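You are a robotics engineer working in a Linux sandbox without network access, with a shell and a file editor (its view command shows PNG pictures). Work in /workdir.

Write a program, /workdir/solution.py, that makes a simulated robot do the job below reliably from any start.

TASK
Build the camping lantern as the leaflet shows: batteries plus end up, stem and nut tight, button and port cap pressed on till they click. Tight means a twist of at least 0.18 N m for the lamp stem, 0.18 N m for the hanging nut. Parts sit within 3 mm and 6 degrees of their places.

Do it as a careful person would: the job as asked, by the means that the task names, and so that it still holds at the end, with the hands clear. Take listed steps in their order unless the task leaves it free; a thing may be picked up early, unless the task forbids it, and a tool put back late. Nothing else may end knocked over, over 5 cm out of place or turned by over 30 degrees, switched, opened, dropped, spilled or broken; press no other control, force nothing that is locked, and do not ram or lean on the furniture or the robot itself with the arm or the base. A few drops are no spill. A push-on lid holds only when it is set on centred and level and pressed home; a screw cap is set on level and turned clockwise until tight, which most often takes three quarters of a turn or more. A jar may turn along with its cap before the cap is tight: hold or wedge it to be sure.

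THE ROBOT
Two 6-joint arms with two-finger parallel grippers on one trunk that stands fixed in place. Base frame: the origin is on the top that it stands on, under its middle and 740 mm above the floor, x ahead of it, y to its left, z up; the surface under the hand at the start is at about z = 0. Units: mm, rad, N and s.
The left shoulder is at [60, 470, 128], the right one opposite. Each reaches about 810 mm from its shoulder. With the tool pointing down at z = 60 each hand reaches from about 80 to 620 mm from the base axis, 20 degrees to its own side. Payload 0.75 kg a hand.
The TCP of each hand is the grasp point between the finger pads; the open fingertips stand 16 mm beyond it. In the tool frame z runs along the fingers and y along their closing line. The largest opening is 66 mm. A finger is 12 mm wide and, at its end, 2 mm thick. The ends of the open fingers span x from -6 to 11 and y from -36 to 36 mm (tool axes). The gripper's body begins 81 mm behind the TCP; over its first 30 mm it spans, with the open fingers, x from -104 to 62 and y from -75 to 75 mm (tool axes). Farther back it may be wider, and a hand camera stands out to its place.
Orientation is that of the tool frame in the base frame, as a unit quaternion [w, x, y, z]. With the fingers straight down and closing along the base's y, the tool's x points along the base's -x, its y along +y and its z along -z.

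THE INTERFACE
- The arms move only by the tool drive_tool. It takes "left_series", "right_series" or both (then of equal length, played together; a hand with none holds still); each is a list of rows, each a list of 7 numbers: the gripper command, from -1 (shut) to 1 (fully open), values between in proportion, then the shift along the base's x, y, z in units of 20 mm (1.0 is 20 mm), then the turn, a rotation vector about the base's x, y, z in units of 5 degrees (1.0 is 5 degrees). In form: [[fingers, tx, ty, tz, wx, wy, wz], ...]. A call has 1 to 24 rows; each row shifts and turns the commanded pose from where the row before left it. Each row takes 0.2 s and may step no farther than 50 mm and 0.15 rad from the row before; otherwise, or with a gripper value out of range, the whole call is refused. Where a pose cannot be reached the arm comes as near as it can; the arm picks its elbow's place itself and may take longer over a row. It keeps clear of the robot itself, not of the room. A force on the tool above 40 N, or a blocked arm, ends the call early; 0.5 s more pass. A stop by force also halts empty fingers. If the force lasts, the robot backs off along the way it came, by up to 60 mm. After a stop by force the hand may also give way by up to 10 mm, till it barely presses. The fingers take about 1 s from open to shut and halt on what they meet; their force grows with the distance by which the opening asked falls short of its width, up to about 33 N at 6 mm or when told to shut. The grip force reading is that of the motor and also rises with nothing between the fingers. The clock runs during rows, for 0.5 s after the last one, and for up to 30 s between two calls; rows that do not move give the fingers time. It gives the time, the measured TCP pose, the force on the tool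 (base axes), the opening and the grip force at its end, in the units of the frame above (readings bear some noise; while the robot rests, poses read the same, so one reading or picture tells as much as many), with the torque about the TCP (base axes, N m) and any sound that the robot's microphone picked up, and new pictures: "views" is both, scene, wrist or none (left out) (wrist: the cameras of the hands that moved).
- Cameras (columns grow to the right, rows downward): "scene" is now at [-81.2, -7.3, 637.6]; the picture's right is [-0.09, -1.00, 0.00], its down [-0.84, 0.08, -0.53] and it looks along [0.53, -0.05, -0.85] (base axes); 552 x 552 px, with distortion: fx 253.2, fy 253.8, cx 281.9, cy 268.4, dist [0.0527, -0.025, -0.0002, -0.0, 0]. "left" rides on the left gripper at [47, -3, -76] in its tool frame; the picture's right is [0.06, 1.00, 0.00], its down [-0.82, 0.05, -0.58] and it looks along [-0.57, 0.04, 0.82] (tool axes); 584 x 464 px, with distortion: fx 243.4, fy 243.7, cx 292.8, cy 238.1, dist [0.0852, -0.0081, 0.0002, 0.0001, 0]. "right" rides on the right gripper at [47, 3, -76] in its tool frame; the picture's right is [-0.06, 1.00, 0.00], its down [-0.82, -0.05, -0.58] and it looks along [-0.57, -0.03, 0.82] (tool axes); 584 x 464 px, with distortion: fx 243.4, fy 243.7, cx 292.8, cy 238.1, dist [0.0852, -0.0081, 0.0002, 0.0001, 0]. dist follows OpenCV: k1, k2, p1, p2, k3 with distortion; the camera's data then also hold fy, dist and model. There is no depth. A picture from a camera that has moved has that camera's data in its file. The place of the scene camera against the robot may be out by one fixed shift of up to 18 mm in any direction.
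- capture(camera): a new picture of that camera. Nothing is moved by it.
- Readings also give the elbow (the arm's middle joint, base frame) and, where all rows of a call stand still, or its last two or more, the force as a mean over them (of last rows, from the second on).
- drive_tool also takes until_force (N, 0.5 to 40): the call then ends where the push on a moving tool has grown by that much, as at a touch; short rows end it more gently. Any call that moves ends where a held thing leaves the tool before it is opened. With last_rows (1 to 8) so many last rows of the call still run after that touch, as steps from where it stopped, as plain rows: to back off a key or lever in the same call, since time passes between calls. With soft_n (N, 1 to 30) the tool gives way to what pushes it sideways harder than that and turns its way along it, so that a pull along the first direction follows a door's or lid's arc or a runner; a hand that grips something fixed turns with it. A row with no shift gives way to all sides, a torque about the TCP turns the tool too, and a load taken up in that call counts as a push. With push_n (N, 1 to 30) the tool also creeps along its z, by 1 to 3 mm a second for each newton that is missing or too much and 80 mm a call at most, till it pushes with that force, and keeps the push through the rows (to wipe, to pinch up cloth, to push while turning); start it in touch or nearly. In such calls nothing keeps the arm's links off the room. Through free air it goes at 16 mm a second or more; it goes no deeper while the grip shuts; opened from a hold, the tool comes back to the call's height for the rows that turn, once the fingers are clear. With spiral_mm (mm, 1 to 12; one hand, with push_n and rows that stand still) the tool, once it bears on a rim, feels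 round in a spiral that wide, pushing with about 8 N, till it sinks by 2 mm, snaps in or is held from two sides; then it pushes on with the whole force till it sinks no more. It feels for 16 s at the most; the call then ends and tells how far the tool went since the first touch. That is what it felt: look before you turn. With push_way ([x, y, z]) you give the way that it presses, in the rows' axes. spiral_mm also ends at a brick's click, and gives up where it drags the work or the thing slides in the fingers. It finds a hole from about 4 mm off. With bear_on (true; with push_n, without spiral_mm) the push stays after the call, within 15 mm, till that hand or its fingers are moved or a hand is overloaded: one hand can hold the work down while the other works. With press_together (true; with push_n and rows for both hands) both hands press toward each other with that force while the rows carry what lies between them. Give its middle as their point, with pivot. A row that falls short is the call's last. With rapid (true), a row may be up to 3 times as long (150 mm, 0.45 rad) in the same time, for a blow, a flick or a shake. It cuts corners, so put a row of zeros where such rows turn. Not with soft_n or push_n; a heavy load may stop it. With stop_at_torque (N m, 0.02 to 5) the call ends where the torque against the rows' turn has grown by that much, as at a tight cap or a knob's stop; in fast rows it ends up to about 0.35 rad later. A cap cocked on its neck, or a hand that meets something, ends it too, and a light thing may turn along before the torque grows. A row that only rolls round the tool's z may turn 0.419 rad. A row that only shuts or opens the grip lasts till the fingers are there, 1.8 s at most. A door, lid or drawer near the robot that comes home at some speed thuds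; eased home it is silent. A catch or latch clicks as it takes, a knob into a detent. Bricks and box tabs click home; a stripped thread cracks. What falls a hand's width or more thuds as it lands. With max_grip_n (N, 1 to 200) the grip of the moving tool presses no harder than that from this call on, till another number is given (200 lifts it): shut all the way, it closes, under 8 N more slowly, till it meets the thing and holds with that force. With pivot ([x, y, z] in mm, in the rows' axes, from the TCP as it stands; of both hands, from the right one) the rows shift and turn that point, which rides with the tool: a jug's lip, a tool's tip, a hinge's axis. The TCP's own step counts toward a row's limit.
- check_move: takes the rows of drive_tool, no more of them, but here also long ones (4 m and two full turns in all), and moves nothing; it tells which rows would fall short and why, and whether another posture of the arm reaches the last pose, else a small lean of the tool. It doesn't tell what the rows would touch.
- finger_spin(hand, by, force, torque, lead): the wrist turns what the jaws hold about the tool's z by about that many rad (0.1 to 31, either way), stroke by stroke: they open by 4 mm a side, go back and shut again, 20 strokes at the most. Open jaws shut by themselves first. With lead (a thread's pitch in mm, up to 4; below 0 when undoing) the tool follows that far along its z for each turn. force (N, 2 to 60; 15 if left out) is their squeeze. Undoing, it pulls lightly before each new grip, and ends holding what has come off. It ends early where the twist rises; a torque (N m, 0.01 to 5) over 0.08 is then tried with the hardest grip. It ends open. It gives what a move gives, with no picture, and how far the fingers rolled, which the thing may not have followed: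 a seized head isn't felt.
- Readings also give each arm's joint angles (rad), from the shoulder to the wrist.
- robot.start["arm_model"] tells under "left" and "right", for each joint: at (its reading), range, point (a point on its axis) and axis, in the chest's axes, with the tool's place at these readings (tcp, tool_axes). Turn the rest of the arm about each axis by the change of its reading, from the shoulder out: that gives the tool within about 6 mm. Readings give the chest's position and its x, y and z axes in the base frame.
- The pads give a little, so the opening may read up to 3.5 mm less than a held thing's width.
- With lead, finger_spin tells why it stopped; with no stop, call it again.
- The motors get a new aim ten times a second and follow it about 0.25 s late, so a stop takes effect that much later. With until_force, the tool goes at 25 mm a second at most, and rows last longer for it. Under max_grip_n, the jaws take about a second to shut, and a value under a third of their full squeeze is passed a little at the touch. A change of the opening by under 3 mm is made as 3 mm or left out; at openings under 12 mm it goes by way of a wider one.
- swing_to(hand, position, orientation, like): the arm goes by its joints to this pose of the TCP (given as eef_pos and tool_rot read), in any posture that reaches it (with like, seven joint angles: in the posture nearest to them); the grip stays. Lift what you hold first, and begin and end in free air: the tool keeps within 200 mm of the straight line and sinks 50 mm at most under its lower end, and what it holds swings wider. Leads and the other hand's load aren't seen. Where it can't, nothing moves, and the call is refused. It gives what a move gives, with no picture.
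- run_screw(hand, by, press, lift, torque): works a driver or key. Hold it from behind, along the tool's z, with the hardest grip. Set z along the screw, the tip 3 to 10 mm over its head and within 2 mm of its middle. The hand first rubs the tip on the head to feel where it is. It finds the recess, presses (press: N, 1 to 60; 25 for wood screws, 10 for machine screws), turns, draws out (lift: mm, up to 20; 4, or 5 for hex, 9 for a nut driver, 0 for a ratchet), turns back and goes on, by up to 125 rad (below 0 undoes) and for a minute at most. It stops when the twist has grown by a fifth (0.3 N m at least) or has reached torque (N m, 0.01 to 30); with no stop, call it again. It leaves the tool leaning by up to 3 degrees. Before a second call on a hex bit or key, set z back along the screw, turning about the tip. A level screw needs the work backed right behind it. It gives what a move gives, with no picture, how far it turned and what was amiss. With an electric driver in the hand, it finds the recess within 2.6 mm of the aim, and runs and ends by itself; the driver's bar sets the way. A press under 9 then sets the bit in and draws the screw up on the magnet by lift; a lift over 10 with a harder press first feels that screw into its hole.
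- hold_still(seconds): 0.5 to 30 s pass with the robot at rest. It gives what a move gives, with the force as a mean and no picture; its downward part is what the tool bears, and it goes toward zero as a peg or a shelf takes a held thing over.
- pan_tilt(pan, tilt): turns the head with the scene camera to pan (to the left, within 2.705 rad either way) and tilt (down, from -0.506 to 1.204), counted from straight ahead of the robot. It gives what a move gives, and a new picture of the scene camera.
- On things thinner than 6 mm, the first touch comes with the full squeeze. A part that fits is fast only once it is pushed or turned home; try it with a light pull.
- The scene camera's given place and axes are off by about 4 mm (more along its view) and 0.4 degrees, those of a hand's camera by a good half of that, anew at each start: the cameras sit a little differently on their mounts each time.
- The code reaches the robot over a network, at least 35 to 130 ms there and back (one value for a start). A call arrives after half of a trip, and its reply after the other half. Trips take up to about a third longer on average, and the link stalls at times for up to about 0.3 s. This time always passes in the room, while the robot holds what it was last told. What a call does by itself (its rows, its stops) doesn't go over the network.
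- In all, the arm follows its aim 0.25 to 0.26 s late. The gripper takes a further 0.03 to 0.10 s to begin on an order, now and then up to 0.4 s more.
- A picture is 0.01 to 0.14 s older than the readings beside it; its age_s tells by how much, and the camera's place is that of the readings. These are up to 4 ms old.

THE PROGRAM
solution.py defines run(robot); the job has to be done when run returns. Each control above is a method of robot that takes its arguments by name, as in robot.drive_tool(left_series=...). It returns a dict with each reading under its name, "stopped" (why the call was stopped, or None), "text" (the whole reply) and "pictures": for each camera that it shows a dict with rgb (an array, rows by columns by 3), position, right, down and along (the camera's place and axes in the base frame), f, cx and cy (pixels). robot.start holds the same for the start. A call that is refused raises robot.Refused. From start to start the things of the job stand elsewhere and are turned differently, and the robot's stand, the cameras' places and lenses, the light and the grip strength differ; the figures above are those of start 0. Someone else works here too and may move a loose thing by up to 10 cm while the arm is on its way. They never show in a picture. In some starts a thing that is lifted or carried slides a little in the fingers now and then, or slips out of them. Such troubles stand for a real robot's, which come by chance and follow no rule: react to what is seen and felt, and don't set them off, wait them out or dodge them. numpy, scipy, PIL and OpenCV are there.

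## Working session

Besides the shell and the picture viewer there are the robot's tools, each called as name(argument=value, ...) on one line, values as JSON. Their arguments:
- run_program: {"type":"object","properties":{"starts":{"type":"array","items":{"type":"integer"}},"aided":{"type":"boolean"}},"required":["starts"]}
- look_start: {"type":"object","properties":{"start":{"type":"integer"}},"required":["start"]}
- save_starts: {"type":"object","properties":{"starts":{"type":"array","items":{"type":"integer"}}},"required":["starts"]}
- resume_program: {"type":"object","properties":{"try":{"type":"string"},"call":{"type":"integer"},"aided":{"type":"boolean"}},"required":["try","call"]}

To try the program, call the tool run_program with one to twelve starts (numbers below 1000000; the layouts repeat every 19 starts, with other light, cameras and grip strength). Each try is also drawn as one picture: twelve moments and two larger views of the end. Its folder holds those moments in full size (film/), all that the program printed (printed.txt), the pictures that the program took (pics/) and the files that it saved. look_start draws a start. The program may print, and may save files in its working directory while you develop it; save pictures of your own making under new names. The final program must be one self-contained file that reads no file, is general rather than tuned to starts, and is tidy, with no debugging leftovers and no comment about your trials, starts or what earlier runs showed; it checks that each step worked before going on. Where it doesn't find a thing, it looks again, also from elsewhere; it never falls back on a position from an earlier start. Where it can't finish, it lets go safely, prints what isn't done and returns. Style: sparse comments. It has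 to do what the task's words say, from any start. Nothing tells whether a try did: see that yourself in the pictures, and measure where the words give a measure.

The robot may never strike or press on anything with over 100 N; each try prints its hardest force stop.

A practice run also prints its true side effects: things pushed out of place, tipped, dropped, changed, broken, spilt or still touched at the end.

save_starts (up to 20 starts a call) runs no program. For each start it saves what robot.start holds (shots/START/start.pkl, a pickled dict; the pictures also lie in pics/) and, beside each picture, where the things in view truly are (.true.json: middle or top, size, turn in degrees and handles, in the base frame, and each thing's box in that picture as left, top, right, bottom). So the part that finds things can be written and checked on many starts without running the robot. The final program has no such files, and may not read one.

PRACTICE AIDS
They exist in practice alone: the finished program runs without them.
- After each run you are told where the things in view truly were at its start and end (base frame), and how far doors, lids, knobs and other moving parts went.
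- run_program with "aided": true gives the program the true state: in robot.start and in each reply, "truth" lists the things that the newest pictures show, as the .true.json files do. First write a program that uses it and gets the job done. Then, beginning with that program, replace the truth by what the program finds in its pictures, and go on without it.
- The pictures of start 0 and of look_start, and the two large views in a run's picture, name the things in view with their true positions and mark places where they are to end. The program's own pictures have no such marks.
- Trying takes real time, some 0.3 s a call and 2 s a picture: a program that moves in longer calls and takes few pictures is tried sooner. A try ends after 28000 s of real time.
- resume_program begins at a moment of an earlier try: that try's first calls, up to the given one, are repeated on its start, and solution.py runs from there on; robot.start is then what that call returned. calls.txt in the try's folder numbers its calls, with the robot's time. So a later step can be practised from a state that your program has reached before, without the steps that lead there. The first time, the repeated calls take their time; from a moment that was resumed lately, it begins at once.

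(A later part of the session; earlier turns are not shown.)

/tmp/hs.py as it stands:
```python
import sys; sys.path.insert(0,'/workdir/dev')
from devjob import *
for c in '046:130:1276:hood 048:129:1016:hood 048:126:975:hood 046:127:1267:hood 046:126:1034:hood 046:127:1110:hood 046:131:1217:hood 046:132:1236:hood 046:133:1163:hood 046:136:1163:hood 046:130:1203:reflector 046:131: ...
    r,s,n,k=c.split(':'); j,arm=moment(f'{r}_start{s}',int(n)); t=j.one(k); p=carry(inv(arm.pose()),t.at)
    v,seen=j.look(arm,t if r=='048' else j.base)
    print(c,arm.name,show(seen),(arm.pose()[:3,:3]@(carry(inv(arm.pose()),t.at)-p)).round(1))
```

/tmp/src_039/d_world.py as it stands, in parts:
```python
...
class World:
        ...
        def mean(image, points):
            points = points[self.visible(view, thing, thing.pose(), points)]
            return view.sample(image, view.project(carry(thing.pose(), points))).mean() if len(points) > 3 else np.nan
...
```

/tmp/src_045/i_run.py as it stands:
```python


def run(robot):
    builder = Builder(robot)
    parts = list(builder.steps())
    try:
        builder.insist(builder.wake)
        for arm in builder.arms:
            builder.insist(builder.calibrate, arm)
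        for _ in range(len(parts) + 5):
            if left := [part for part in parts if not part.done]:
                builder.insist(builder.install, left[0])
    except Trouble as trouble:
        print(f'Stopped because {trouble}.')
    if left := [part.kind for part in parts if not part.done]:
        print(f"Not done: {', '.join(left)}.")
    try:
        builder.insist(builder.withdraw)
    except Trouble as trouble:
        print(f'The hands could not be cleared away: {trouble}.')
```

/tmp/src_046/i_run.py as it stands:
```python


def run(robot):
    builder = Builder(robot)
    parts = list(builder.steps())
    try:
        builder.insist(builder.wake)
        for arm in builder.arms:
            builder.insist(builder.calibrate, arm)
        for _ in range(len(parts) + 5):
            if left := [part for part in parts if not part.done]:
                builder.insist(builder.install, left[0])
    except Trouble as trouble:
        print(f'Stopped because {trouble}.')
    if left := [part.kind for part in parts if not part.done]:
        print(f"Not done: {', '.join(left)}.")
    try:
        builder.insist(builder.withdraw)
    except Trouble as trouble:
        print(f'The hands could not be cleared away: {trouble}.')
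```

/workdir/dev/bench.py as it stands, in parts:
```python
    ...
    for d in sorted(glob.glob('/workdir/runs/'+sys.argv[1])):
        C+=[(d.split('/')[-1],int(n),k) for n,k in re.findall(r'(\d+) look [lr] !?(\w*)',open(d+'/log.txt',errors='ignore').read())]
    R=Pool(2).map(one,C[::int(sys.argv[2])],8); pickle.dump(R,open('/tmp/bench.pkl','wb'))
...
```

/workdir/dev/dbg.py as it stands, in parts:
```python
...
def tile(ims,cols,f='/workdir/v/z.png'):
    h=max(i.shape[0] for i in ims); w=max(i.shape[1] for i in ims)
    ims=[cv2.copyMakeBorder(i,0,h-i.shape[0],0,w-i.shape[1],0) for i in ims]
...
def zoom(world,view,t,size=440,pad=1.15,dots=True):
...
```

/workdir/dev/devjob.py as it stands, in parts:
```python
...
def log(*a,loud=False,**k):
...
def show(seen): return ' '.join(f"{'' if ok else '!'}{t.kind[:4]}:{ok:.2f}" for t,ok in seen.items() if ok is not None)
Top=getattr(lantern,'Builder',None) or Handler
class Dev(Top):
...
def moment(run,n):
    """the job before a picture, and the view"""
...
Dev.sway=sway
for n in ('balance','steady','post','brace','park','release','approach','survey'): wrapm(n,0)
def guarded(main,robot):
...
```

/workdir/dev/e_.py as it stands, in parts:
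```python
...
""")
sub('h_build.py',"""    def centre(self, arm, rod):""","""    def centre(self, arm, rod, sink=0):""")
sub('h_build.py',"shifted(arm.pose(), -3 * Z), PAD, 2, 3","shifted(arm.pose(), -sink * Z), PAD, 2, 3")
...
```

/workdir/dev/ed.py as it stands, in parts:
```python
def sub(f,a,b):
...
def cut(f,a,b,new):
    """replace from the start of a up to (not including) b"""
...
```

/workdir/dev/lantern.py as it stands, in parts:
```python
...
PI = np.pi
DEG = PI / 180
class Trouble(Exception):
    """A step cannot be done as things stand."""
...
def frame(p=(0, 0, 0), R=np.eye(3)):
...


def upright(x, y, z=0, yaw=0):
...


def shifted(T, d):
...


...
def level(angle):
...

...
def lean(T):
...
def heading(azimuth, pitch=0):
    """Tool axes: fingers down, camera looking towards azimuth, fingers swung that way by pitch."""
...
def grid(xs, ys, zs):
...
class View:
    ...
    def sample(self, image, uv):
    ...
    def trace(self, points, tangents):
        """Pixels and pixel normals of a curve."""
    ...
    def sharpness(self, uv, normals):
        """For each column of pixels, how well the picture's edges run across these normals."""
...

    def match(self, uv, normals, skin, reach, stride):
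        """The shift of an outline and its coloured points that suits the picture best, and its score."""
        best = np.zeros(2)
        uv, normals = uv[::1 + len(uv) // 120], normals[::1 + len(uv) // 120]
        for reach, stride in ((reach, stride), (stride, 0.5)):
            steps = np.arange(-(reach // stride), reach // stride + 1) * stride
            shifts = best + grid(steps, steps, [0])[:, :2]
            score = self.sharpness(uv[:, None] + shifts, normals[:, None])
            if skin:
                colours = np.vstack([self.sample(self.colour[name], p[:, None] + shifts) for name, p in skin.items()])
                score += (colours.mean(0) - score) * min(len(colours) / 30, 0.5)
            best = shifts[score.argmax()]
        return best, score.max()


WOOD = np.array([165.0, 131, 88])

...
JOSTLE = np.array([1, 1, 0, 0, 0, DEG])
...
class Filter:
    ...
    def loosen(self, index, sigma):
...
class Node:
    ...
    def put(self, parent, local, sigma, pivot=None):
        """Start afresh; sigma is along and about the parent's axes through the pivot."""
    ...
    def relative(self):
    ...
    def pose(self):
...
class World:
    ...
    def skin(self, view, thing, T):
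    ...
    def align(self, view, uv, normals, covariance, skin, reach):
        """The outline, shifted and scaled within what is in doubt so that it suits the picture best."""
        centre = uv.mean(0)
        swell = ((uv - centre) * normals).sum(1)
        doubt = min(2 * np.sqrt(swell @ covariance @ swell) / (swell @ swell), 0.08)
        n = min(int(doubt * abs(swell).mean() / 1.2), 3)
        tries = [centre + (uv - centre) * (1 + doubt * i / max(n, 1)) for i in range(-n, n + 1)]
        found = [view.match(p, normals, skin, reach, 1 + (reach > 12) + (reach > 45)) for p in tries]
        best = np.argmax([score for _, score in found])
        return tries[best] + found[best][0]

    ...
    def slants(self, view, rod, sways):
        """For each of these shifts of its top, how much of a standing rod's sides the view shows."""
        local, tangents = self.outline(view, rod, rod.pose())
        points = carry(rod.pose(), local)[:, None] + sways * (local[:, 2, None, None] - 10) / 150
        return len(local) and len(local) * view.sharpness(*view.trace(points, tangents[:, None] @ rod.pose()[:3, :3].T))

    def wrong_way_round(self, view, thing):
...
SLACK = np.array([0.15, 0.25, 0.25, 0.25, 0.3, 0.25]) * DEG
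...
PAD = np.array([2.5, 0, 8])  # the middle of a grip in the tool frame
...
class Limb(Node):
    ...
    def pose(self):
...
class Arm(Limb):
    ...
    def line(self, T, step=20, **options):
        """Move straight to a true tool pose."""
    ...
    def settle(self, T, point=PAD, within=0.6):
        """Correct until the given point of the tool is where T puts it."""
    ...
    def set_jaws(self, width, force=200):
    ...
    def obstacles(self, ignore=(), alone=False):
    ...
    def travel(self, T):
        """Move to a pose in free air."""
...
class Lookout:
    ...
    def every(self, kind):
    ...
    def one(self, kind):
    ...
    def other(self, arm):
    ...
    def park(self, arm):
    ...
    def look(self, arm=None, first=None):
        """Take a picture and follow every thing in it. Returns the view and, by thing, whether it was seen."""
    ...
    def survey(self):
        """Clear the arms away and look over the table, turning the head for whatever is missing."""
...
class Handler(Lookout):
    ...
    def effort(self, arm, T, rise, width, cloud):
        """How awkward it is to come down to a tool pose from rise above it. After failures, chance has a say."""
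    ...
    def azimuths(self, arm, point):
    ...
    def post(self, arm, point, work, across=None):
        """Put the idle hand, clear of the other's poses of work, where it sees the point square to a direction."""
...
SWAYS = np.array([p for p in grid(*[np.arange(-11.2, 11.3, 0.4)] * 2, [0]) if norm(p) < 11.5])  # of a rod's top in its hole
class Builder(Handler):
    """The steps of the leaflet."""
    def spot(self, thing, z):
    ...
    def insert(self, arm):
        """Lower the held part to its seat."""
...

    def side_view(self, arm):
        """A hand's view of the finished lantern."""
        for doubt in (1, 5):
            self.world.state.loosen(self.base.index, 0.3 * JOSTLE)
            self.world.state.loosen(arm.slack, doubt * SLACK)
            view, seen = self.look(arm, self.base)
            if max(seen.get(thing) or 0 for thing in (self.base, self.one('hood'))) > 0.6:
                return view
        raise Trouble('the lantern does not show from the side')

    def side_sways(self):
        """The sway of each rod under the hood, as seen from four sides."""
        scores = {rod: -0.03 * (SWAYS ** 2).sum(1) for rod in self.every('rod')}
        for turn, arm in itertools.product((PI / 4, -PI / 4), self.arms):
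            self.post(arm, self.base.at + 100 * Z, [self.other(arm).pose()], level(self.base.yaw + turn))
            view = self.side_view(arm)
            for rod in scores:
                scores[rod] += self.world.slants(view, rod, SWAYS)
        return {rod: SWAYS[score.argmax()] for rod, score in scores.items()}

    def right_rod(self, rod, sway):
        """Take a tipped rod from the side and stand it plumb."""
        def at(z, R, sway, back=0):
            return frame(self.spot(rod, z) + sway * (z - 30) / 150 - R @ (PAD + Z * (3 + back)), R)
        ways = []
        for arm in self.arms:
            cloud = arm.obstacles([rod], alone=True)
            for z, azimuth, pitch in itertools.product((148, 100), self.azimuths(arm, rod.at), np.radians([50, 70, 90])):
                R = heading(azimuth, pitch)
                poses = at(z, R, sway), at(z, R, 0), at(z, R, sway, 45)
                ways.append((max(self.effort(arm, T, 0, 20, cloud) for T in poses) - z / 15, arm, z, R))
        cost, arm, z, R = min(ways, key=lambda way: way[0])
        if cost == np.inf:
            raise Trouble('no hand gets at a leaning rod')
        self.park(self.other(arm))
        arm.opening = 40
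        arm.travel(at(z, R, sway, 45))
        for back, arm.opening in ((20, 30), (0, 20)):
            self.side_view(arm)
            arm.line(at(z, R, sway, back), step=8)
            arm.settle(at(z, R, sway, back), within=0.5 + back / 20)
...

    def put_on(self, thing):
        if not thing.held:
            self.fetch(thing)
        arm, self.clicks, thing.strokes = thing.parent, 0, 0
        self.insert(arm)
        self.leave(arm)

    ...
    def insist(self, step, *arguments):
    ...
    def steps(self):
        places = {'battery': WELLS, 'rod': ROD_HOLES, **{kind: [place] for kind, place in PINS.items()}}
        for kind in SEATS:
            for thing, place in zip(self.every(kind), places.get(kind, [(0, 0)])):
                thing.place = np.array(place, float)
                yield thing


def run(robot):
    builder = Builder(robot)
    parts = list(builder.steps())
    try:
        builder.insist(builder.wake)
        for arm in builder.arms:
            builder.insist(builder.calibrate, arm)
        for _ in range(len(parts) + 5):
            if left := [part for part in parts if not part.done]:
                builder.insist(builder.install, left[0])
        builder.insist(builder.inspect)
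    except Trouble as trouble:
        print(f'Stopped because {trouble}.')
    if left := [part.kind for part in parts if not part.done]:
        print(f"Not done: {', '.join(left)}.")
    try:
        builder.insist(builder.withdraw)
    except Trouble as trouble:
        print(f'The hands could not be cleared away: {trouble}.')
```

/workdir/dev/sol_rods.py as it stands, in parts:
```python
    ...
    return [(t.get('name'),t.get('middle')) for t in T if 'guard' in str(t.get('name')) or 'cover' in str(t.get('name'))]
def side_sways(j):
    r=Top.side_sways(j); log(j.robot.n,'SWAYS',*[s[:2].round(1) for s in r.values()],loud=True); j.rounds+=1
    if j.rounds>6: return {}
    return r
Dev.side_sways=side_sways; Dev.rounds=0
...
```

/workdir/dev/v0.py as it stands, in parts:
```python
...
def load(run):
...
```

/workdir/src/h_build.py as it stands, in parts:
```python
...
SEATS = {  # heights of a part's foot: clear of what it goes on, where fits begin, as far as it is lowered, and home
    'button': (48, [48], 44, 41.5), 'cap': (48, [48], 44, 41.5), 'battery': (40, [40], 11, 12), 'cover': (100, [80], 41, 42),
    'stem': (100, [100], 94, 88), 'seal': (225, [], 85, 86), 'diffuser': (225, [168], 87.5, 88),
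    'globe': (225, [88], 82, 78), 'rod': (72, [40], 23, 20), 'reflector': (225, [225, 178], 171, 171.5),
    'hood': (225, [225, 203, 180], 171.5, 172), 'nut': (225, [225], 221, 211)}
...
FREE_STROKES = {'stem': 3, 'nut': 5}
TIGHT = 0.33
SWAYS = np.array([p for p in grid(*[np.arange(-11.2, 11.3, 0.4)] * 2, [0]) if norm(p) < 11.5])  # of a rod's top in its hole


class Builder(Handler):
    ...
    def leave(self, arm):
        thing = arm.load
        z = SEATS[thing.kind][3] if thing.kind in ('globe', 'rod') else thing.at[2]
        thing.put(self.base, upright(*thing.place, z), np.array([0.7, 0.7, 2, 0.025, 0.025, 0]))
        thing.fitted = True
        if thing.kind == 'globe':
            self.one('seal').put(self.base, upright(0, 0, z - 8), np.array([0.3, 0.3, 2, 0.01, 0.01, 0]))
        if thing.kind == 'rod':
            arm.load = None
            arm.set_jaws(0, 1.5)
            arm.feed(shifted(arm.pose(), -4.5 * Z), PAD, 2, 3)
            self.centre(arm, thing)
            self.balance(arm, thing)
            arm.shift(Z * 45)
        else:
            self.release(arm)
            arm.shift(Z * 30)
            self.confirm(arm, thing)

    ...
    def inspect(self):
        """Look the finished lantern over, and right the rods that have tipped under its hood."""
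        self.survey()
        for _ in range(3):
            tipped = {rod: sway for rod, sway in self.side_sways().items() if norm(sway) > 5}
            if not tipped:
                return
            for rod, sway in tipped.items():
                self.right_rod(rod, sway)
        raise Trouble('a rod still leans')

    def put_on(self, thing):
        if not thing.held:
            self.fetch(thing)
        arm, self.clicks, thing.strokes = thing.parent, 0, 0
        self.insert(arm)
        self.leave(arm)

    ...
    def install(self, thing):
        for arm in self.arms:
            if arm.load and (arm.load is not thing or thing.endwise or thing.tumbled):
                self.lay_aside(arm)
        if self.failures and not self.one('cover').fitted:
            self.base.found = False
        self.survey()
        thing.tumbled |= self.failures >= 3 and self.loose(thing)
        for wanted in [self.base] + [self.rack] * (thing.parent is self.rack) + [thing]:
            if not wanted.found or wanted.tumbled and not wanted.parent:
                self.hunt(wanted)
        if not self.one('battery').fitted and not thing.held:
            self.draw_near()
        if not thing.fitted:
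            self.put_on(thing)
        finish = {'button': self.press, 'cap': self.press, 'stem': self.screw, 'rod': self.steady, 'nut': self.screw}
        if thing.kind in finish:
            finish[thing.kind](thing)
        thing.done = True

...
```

```bash
cd /workdir/dev && export OMP_NUM_THREADS=1 OPENBLAS_NUM_THREADS=1; sed "s/open(d+'\/log.txt',errors='ignore').read())/open(d+'\/log.txt',errors='ignore').read().split('install reflector',1)[1])/" bench.py > bench2.py && time python bench2.py '04[56]_*' 1 0,.5 .1,.5 .1,.3 .16,.3
```

```text
[(0.0, 0.5), (0.1, 0.5), (0.1, 0.3), (0.16, 0.3)]
ALL          2817 |  334   +0.0 |  320   +9.7 |  308  +17.2 |  305  +19.3
base          201 |    5   +0.0 |    7   -0.2 |    7   -0.2 |    7   -0.4
capF          135 |   10   +0.0 |    9   -0.0 |    9   -0.1 |    9   -0.0
coverF        139 |   28   +0.0 |   28   -0.3 |   27   +0.2 |   27   +0.2
hoodF         468 |   21   +0.0 |   17   +3.0 |   15   +5.1 |   14   +5.6
hoodH         156 |    5   +0.0 |    3   +1.9 |    3   +2.2 |    3   +2.2
leaflet       130 |    3   +0.0 |    2   +0.7 |    2   +0.7 |    2   +0.7
nut           127 |    9   +0.0 |    8   +0.7 |    8   +0.7 |    8   +0.8
nutF          288 |  185   +0.0 |  185   -0.2 |  178   +2.9 |  177   +3.5
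nutH          162 |    9   +0.0 |    9   -0.2 |    9   -0.1 |   10   -0.6
reflectorF    114 |   13   +0.0 |   11   +1.4 |   11   +1.5 |   10   +2.3
reflectorH    144 |    7   +0.0 |    4   +2.6 |    4   +2.7 |    3   +3.7
sealF          97 |    9   +0.0 |    7   +0.0 |    7   +0.0 |    7   +0.0
stemF         328 |   23   +0.0 |   23   +0.4 |   21   +1.8 |   21   +1.6
real	4m9.950s
user	8m2.637s
sys	0m4.605s
```

```bash
cd /workdir/dev && python - <<'E'
from ed import *
cut('c_vision.py',"    def match(self","WOOD = np","""    def match(self, uv, normals, skin, reach, stride, by_colour=0.5, spring=0):
        \"\"\"The shift of an outline and its coloured points that suits the picture best, and its score.\"\"\"
        best = np.zeros(2)
        uv, normals = uv[::1 + len(uv) // 120], normals[::1 + len(uv) // 120]
        for extent, step in ((reach, stride), (stride, 0.5)):
            steps = np.arange(-(extent // step), extent // step + 1) * step
            shifts = best + grid(steps, steps, [0])[:, :2]
            score = self.sharpness(uv[:, None] + shifts, normals[:, None])
            if skin:
                colours = np.vstack([self.sample(self.colour[name], p[:, None] + shifts) for name, p in skin.items()])
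                score += (colours.mean(0) - score) * min(len(colours) / 30, by_colour)
            score -= spring * (norm(shifts, axis=1) / reach) ** 2
            best = shifts[score.argmax()]
        return best, score.max()


""")
sub('d_world.py',"1 + (reach > 12) + (reach > 45)) for p","1 + (reach > 12) + (reach > 45), 0.3, 0.12) for p")
cut('h_build.py',"    def side_view(self, arm):","    def put_on(self","""    def side_view(self, arm):
        \"\"\"A hand's view of the finished lantern; None if it does not show.\"\"\"
        for doubt in (1, 5):
            self.world.state.loosen(self.base.index, 0.3 * doubt * JOSTLE)
            self.world.state.loosen(arm.slack, doubt * SLACK)
            view, seen = self.look(arm, self.base)
            if max(seen.get(thing) or 0 for thing in (self.base, self.one('hood'))) > 0.6:
                return view

    def side_sways(self):
        \"\"\"The sway of each rod under the hood, as seen from four sides.\"\"\"
        rods, scores = self.every('rod'), []
        for turn, arm in itertools.product((PI / 4, -PI / 4), self.arms):
            with contextlib.suppress(NoWay):
                self.post(arm, self.base.at + 100 * Z, [self.other(arm).pose()], level(self.base.yaw + turn))
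                if view := self.side_view(arm):
                    scores.append([self.world.slants(view, rod, SWAYS) for rod in rods])
        if len(scores) < 2:
            raise Trouble('the lantern does not show from the side')
        return zip(rods, SWAYS[np.argmax(np.sum(scores, 0) - 0.03 * (SWAYS ** 2).sum(1), 1)])

    def stand_up(self, rod, sway):
        \"\"\"Take a tipped rod from the side and bring it plumb.\"\"\"
        def at(sway, back=0):
            return frame(self.spot(rod, z) + sway * (z - 30) / 150 - R @ (PAD + Z * (3 + back)), R)
        ways = []
        for arm in self.arms:
            cloud = arm.obstacles([rod], alone=True)
            for z, azimuth, pitch in itertools.product((148, 100), self.azimuths(arm, rod.at), np.radians([50, 70, 90])):
                R = heading(azimuth, pitch)
                cost = max(self.effort(arm, T, 0, 20, cloud) for T in (at(sway), at(0), at(sway, 45)))
                ways.append((cost - z / 15, arm, z, R))
        cost, arm, z, R = min(ways, key=lambda way: way[0])
        if cost == np.inf:
            raise Trouble('no hand gets at a leaning rod')
        self.park(self.other(arm))
        arm.opening = 40
        arm.travel(at(sway, 45))
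        try:
            for back, arm.opening in ((20, 30), (0, 20)):
                if not self.side_view(arm):
                    raise Trouble('the lantern does not show from the side')
                arm.line(at(sway, back), step=8)
                arm.settle(at(sway, back), within=0.5 + back / 20)
            arm.set_jaws(0, 8)
            arm.settle(shifted(at(0), -0.7 * Z), within=0.35)
        finally:
            arm.set_jaws(20)
            arm.line(at(0, 60))

    def inspect(self):
        \"\"\"Look the finished lantern over, and stand up the rods that have tipped under its hood.\"\"\"
        self.survey()
        for _ in range(2):
            tipped = [(rod, sway) for rod, sway in self.side_sways() if norm(sway) > 5]
            if not tipped:
                return
            for rod, sway in tipped:
                self.stand_up(rod, sway)
        raise Trouble('a rod may still lean')

""")
sub('d_world.py',"""        return len(local) and len(local) * view.sharpness(*view.trace(points, tangents[:, None] @ rod.pose()[:3, :3].T))
""","""        tangents = tangents[:, None] @ rod.pose()[:3, :3].T
        return len(local) * view.sharpness(*view.trace(points, tangents)) if len(local) else np.zeros(len(sways))
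""")
sub('h_build.py',"""                yield thing

""","""                yield thing

    def build(self, parts):
        self.insist(self.wake)
        for arm in self.arms:
            self.insist(self.calibrate, arm)
        for _ in range(len(parts) + 6):
            left = [part for part in parts if not part.done]
            if not left:
                return self.insist(self.inspect)
            self.insist(self.install, left[0])
        raise Trouble('parts keep coming off')

""")
open('/workdir/src/i_run.py','w').write('''def run(robot):
    builder = Builder(robot)
    parts = list(builder.steps())
    try:
        builder.build(parts)
    except Trouble as trouble:
        left = [part.kind for part in parts if not part.done] + ['last check of the rods']
        print(f"Stopped because {trouble}. Not done: {', '.join(left)}.")
    try:
        builder.insist(builder.withdraw)
    except Trouble as trouble:
        print(f'The hands could not be cleared away: {trouble}.')
''')
sub('/workdir/dev/devjob.py',"for n in ('balance','steady',","""def side_sways(j):
    r=list(Top.side_sways(j)); log(j.robot.n,'SWAYS',*['%.1f'%norm(s) for _,s in r],loud=True); return r
Dev.side_sways=side_sways
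for n in ('stand_up','inspect','balance','steady',""")
E
cd .. && python build.py && tail -45 dev/lantern.py | head -30
cd dev && cat > /tmp/t5.py <<'E'
import sys; sys.path.insert(0,'/workdir/dev')
from devjob import *
j,arm=moment('048_start129',1016); list(j.steps())
j.post=lambda *a:None; j.arms=[arm,arm]; j.other=lambda a:a
print([(s.round(1)) for r,s in j.side_sways()])
E
python /tmp/t5.py; python /tmp/hs.py | cut -c1-110
```

```text
2157 lines

    def insist(self, step, *arguments):
        for attempt in itertools.count():
            self.failures = min(attempt, 4)
            try:
                self.recover()
                return step(*arguments)
            except (Trouble, ValueError, cv2.error) as trouble:
                if attempt == 8:
                    raise Trouble(trouble) from None

    def withdraw(self):
        for arm in self.arms:
            if arm.load:
                self.lay_aside(arm)
        for arm in sorted(self.arms, key=lambda arm: -arm.at[2]):
            self.park(arm)

    def steps(self):
        places = {'battery': WELLS, 'rod': ROD_HOLES, **{kind: [place] for kind, place in PINS.items()}}
        for kind in SEATS:
            for thing, place in zip(self.every(kind), places.get(kind, [(0, 0)])):
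                thing.place = np.array(place, float)
                yield thing


def run(robot):
    builder = Builder(robot)
    parts = list(builder.steps())
    try:
[array([-6. , -4.8,  0. ]), array([0., 0., 0.]), array([ 2.4, -5.6,  0. ]), array([  4.4, -10. ,   0. ])]
046:130:1276:hood left hood:0.90 stem:0.87 refl:0.83 [-0.1  0.2 -0.2]
048:129:1016:hood left !hood:0.00 !leaf:0.00 base:0.79 cove:0.66 batt:0.89 seal:0.57 !nut:0.00 [ 3.8 -0.8  0.9
048:126:975:hood right hood:0.88 base:0.73 cove:0.60 seal:0.66 nut:0.58 butt:0.91 [ 0.3 -0.1 -0.7]
046:127:1267:hood left hood:0.87 !stem:0.00 nut:0.76 butt:0.84 [-0.6  0.2  0.7]
046:126:1034:hood left hood:0.88 refl:0.82 [-0.1 -0.8  1.5]
046:127:1110:hood left hood:0.89 refl:0.79 [-0.7  0.3 -0.3]
046:131:1217:hood left hood:0.80 refl:0.85 [-1.9  0.2  0.4]
046:132:1236:hood left hood:0.88 refl:0.87 [-1.7 -0.3  0.9]
046:133:1163:hood left !hood:0.00 refl:0.88 [ 0.3 -0.5  1.4]
046:136:1163:hood left hood:0.84 refl:0.84 [ 0.5 -0.5  1.6]
046:130:1203:reflector left stem:0.83 refl:0.76 [ 2.1 -0.7  0.7]
046:131:1156:reflector left stem:0.83 !refl:0.00 [-0.2 -1.   7.6]
046:134:1065:reflector right stem:0.91 refl:0.81 [ 0.  -0.9 -0.6]
046:135:1189:reflector left stem:0.57 refl:0.61 [ 0.   0.3 -1.5]
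046:136:1221:nut left hood:0.91 stem:0.68 seal:0.83 nut:0.62 cap:0.98 [-0.   0.4 -0.2]
046:133:512:stem right base:0.58 cove:0.67 rack:0.74 !stem:0.00 rod:0.92 rod:0.64 !rod:0.00 diff:0.72 butt:0.9
046:134:101:cap left base:0.73 refl:0.73 batt:0.73 seal:0.83 butt:0.80 !cap:0.00 [-0.4  0.3  0.5]Traceback (most recent call last):
  File "<stdin>", line 86, in <module>
  File "/workdir/dev/ed.py", line 3, in sub
    s=open(f).read(); assert s.count(a)==1,(f,a,s.count(a)); open(f,'w').write(s.replace(a,b))
                             ^^^^^^^^^^^^^
AssertionError: ('/workdir/src/h_build.py', '                yield thing\n\n', 0)
```

```bash
cd /workdir/dev && python - <<'E'
from ed import *
sub('h_build.py',"""                yield thing
""","""                yield thing

    def build(self, parts):
        self.insist(self.wake)
        for arm in self.arms:
            self.insist(self.calibrate, arm)
        for _ in range(len(parts) + 6):
            left = [part for part in parts if not part.done]
            if not left:
                return self.insist(self.inspect)
            self.insist(self.install, left[0])
        raise Trouble('parts keep coming off')
""")
open('/workdir/src/i_run.py','w').write('''

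def run(robot):
    builder = Builder(robot)
    parts = list(builder.steps())
    try:
        builder.build(parts)
    except Trouble as trouble:
        left = [part.kind for part in parts if not part.done] + ['last check of the rods']
        print(f"Stopped because {trouble}. Not done: {', '.join(left)}.")
    try:
        builder.insist(builder.withdraw)
    except Trouble as trouble:
        print(f'The hands could not be cleared away: {trouble}.')
''')
sub('/workdir/dev/devjob.py',"for n in ('balance','steady',","""def side_sways(j):
    r=list(Top.side_sways(j)); log(j.robot.n,'SWAYS',*['%.1f'%norm(s) for _,s in r],loud=True); return r
Dev.side_sways=side_sways
for n in ('stand_up','inspect','balance','steady',""")
E
cd .. && python build.py && cd dev && cat > /tmp/hs2.py <<'E'
import sys; sys.path.insert(0,'/workdir/dev')
from devjob import *
ims=[]
for c in '048:129:1016:hood 048:126:972:hood 048:126:980:hood 046:133:1163:hood'.split():
    r,s,n,k=c.split(':'); j,arm=moment(f'{r}_start{s}',int(n)); t=j.one(k)
    v,seen=j.look(arm,j.base); print(show(seen),t.relative()[:3,3].round(1),lean(t.pose())/DEG); ims.append(zoom(j.world,v,t,size=380,pad=1.3,dots=True))
tile(ims,4)
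E
python /tmp/hs2.py
```

```text
2161 lines
base:0.79 !leaf:0.00 !hood:0.00 cove:0.66 batt:0.89 seal:0.57 !nut:0.00 [ -2.1   1.5 172.9] 5.786190078776673
base:0.75 hood:0.89 cove:0.69 seal:0.60 nut:0.80 [ -0.6   0.3 171.9] 0.1710449165477584
hood:0.92 nut:0.98 [ -0.6   0.3 171.9] 0.16609189775794417
!hood:0.00 refl:0.88 [21.   0.2 41.1] 1.5795393988516275
```

View /workdir/v/z.png

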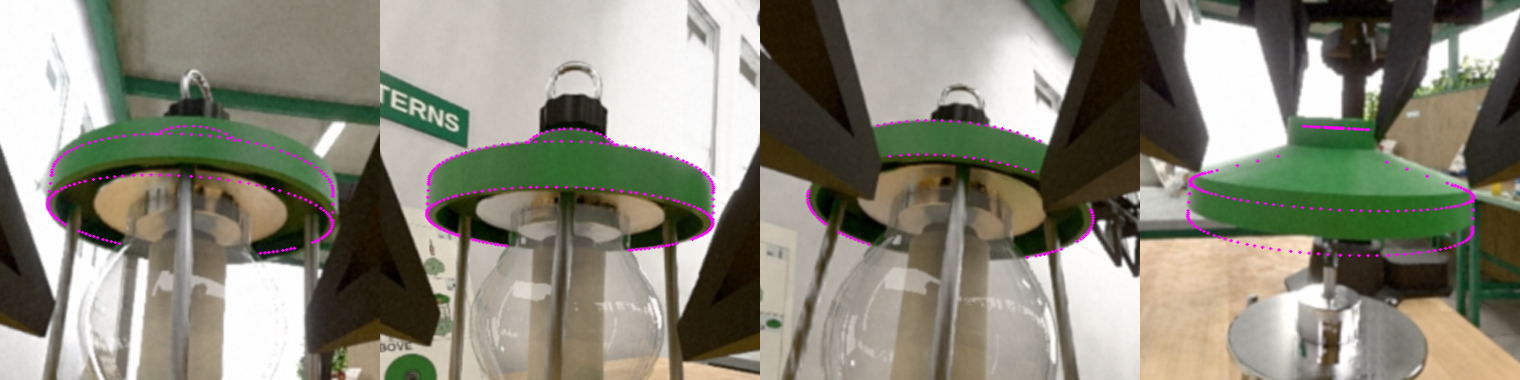

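```bash
cd /workdir/dev && python - <<'E'
from devjob import *
for run in ('048_start129','048_start137','048_start134','048_start126'):
  o=[]
  for f in sorted(glob.glob(f'/workdir/runs/{run}/st/*.pkl')):
    n=int(f[-8:-4])
    if n<700 or n>1020: continue
    j,name,p=pickle.load(open(f,'rb')); tr=p.get('truth') or []; tr=tr['things'] if isinstance(tr,dict) else tr
    h=[t for t in tr if 'hood' in t['name']]
    if h and j.one('hood').fitted: o.append('%d:%s/%s(%.0f)'%(n,h[0]['centre'][2],h[0]['tilt'],lean(j.one('hood').pose())/DEG))
  print(run,*o)
E
grep -a "confirm . hood\|confirm . nut" ../runs/048_*/log.txt | grep -a tilt; python lg.py 048_start129 915 1010 400 | grep -a "z2[0-9][0-9]"
```

```text
048_start129 817:194.0/6(0) 818:194.0/6(4) 824:194.0/6(5) 826:194.0/6(5) 828:194.0/6(5) 830:194.0/6(5) 833:194.0/6(5) 837:194.0/6(5) 842:194.0/6(5) 843:194.0/6(5) 845:194.0/6(5) 846:194.0/6(5) 858:194.0/6(5) 859:194.0/6(5) 865:194.0/6(5) 866:194.0/6(6) 876:194.0/6(6) 886:194.0/6(6) 897:194.0/6(6) 907:194.0/6(6) 916:194.0/6(6) 946:192.0/0(6) 957:192.0/0(6) 970:192.0/0(6) 1013:192.0/0(6) 1016:192.0/0(6) 1019:192.0/0(6) 1020:192.0/0(6)
048_start137 727:192.0/0(0) 728:192.0/0(0) 734:192.0/0(0) 736:192.0/0(0) 738:192.0/0(0) 740:192.0/0(0) 743:192.0/0(0) 748:192.0/0(0) 753:192.0/0(0) 754:192.0/0(0) 757:192.0/0(0) 758:192.0/0(0) 770:192.0/0(0) 771:192.0/0(0) 778:192.0/0(0) 779:192.0/0(0) 788:192.0/0(0) 797:192.0/0(0) 807:192.0/0(0) 815:192.0/0(0) 825:192.0/0(0) 834:192.0/0(0) 844:192.0/0(0) 854:192.0/0(0) 897:192.0/0(0) 900:192.0/0(0) 903:192.0/0(0) 907:192.0/0(0) 912:192.0/0(0) 916:192.0/0(0) 920:192.0/0(0) 937:192.0/0(0) 939:192.0/0(0) 963:192.0/0(0) 966:192.0/0(0) 982:192.0/0(0) 984:192.0/0(0) 1002:192.0/0(0) 1004:192.0/0(0) 1008:192.0/0(0) 1013:192.0/0(0)
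048_start134 738:192.0/0(0) 739:192.0/0(0) 745:192.0/0(0) 747:192.0/0(0) 749:192.0/0(0) 751:192.0/0(0) 754:192.0/0(0) 759:192.0/0(0) 764:192.0/0(0) 765:192.0/0(0) 767:192.0/0(0) 768:192.0/0(0) 781:192.0/0(0) 782:192.0/0(0) 788:192.0/0(0) 789:192.0/0(0) 800:192.0/0(0) 810:192.0/0(0) 820:192.0/0(0) 831:192.0/0(0) 839:192.0/0(0) 848:192.0/0(0) 859:192.0/0(0) 870:192.0/0(0) 936:192.0/0(0) 939:192.0/0(0) 942:192.0/0(0) 946:192.0/0(0) 950:192.0/0(0) 957:192.0/0(0) 961:192.0/0(0) 981:192.0/0(0) 984:192.0/0(0) 998:192.0/0(0) 1002:192.0/0(0) 1016:192.0/0(0) 1018:192.0/0(0)
048_start126 747:192.0/0(0) 748:192.0/0(0) 754:192.0/0(0) 757:192.0/0(0) 759:192.0/0(0) 761:192.0/0(0) 764:192.0/0(0) 770:192.0/0(0) 775:192.0/0(0) 776:192.0/0(0) 778:192.0/0(0) 779:192.0/0(0) 782:192.0/0(0) 783:192.0/0(0) 793:192.0/0(0) 794:192.0/0(0) 797:192.0/0(0) 798:192.0/0(0) 801:192.0/0(0) 802:192.0/0(0) 816:192.0/0(0) 817:192.0/0(0) 823:192.0/0(0) 824:192.0/0(0) 837:192.0/0(0) 848:192.0/0(0) 856:192.0/0(0) 869:192.0/0(0) 879:192.0/0(0) 889:192.0/0(0) 901:192.0/0(0) 913:192.0/0(0) 962:192.0/0(0) 965:192.0/0(0) 968:192.0/0(0) 972:192.0/0(0) 975:192.0/0(0) 976:192.0/0(0) 980:192.0/0(0) 982:192.0/0(0) 1004:192.0/0(0) 1007:192.0/0(0)
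../runs/048_start126/log.txt:749 confirm r hood [ -0.8   0.2 172.2] tilt 0.4
../runs/048_start126/log.txt:818 confirm r nut [  0.2   0.3 218.2] tilt 1.1
../runs/048_start129/log.txt:819 confirm r hood [ -1.9   1.1 172.6] tilt 5.2
../runs/048_start129/log.txt:860 confirm r nut [ -0.6  -0.6 217.8] tilt 1.4
../runs/048_start134/log.txt:740 confirm r hood [ -0.5  -0.  171.8] tilt 0.2
../runs/048_start134/log.txt:783 confirm r nut [  0.3  -0.4 218.4] tilt 0.9
../runs/048_start137/log.txt:729 confirm r hood [ -0.1  -0.1 172.1] tilt 0.2
../runs/048_start137/log.txt:772 confirm r nut [  0.2   0.7 217.7] tilt 0.9
[142.7 0.03 z237.2][-153.9 -0.01 z231.8] 916 look l leaf:0.91 hood:0.80 !nut
[4.9 -0.05S z239.0][4.8 0.05 z239.0][5.5 0.08 z239.0][6.2 0.08 z239.0][7.1 0.07 z239.0][7.8 0.05 z239.0][9.0 0.07 z239.1][9.6 0.04 z2 ... 04 z239.0][13.0 0.09 z239.1][14.4 0.08 z239.1][15.0 -0.00 z239.1][15.7 0.02 z239.1][16.3 0.00 z239.1][17.7 0.02 z239.1][18.4 0.09 z239.1][19.1 0.03 z239.1][20.3 0.03 z239.1][20.9 0.05 z239.1][155.1 0.04 z237.8][-154.4 -0.01 z227.4] 946 look l leaf:0.92 hood:0.64 !nut
[-34.4 0.07 z237.9][85.2 0.02 z235.9][153.7 0.03 z235.3][-154.6 -0.04 z225.2] 957 look l leaf:0.92 hood:0.63 !batt !nut
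[-34.0 0.03 z235.7][85.5 0.04 z233.3][154.3 0.07 z232.8][-154.5 -0.02 z227.8] 970 look l leaf:0.91 hood:0.56 !batt !nut
[-120.7 -0.15S z236.7][-120.9 -0.05 z236.6][-120.6 0.11 z236.7][-120.0 0.13 z236.7][-119.1 0.12 z236.7][-118.5 0.18 z236.7][-117.3 0. ... .15 z236.5][-111.5 0.19 z236.5][-110.6 0.17 z236.5][-109.7 0.16 z236.5][-108.7 0.15 z236.5][-108.1 0.19 z236.5][-107.4 0.17 z236.7][-106.4 0.19 z236.6][-105.7 0.17 z236.6] 1001 drive_tool stopped: stopped in row 11 (left hand): the torque grew by the amount asked; th
[-46.5 -0.22S z235.3][-46.8 -0.00 z235.3][-46.8 0.06 z235.3][-46.6 0.23 z235.3][-46.4 0.35 z235.2]1009 install nut [ -0. 0. 212.] tilt 0.0
```

```bash
cd /workdir/dev && python - <<'E'
from ed import *
sub('h_build.py',"""TIGHT = 0.33
""","""TIGHT = 0.33
SEATED = np.array([0.7, 0.7, 2, 0.025, 0.025, 0])
""")
sub('h_build.py',"upright(*thing.place, z), np.array([0.7, 0.7, 2, 0.025, 0.025, 0]))","upright(*thing.place, z), SEATED)")
cut('h_build.py',"    def side_view(self, arm):","    def side_sways(self","""    def side_view(self, arm):
        \"\"\"A hand's view of the hooded lantern; None if it does not show.\"\"\"
        hood = self.one('hood')
        for doubt in (1, 5):
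            self.world.state.loosen(self.base.index, 0.3 * doubt * JOSTLE)
            self.world.state.loosen(arm.slack, doubt * SLACK)
            view, seen = self.look(arm, self.base)
            if not seen.get(hood):
                hood.put(self.base, upright(0, 0, SEATS['hood'][3]), SEATED)
            if max(seen.get(thing) or 0 for thing in (self.base, hood)) > 0.6:
                return view

""")
sub('h_build.py',"""    def put_on(self, thing):""","""    def level_hood(self, hood):
        \"\"\"A hood that sits askew rests on a leaning rod.\"\"\"
        if lean(hood.pose()) > 3 * DEG and self.failures < 4:
            self.inspect()

    def put_on(self, thing):""")
sub('h_build.py','"""Look the finished lantern over,','"""Look the lantern over,')
sub('h_build.py',"""'rod': self.steady, 'nut': self.screw}""","""'rod': self.steady,
                  'hood': self.level_hood, 'nut': self.screw}""")
E
cd .. && python build.py && cp dev/sol_full.py solution.py && rm -rf /tmp/src_049 && cp -r src /tmp/src_049 && cd dev && python /tmp/t5.py
```

```text
2171 lines
[array([-6. , -4.8,  0. ]), array([0., 0., 0.]), array([ 2.8, -6.4,  0. ]), array([  4.8, -10. ,   0. ])]
```

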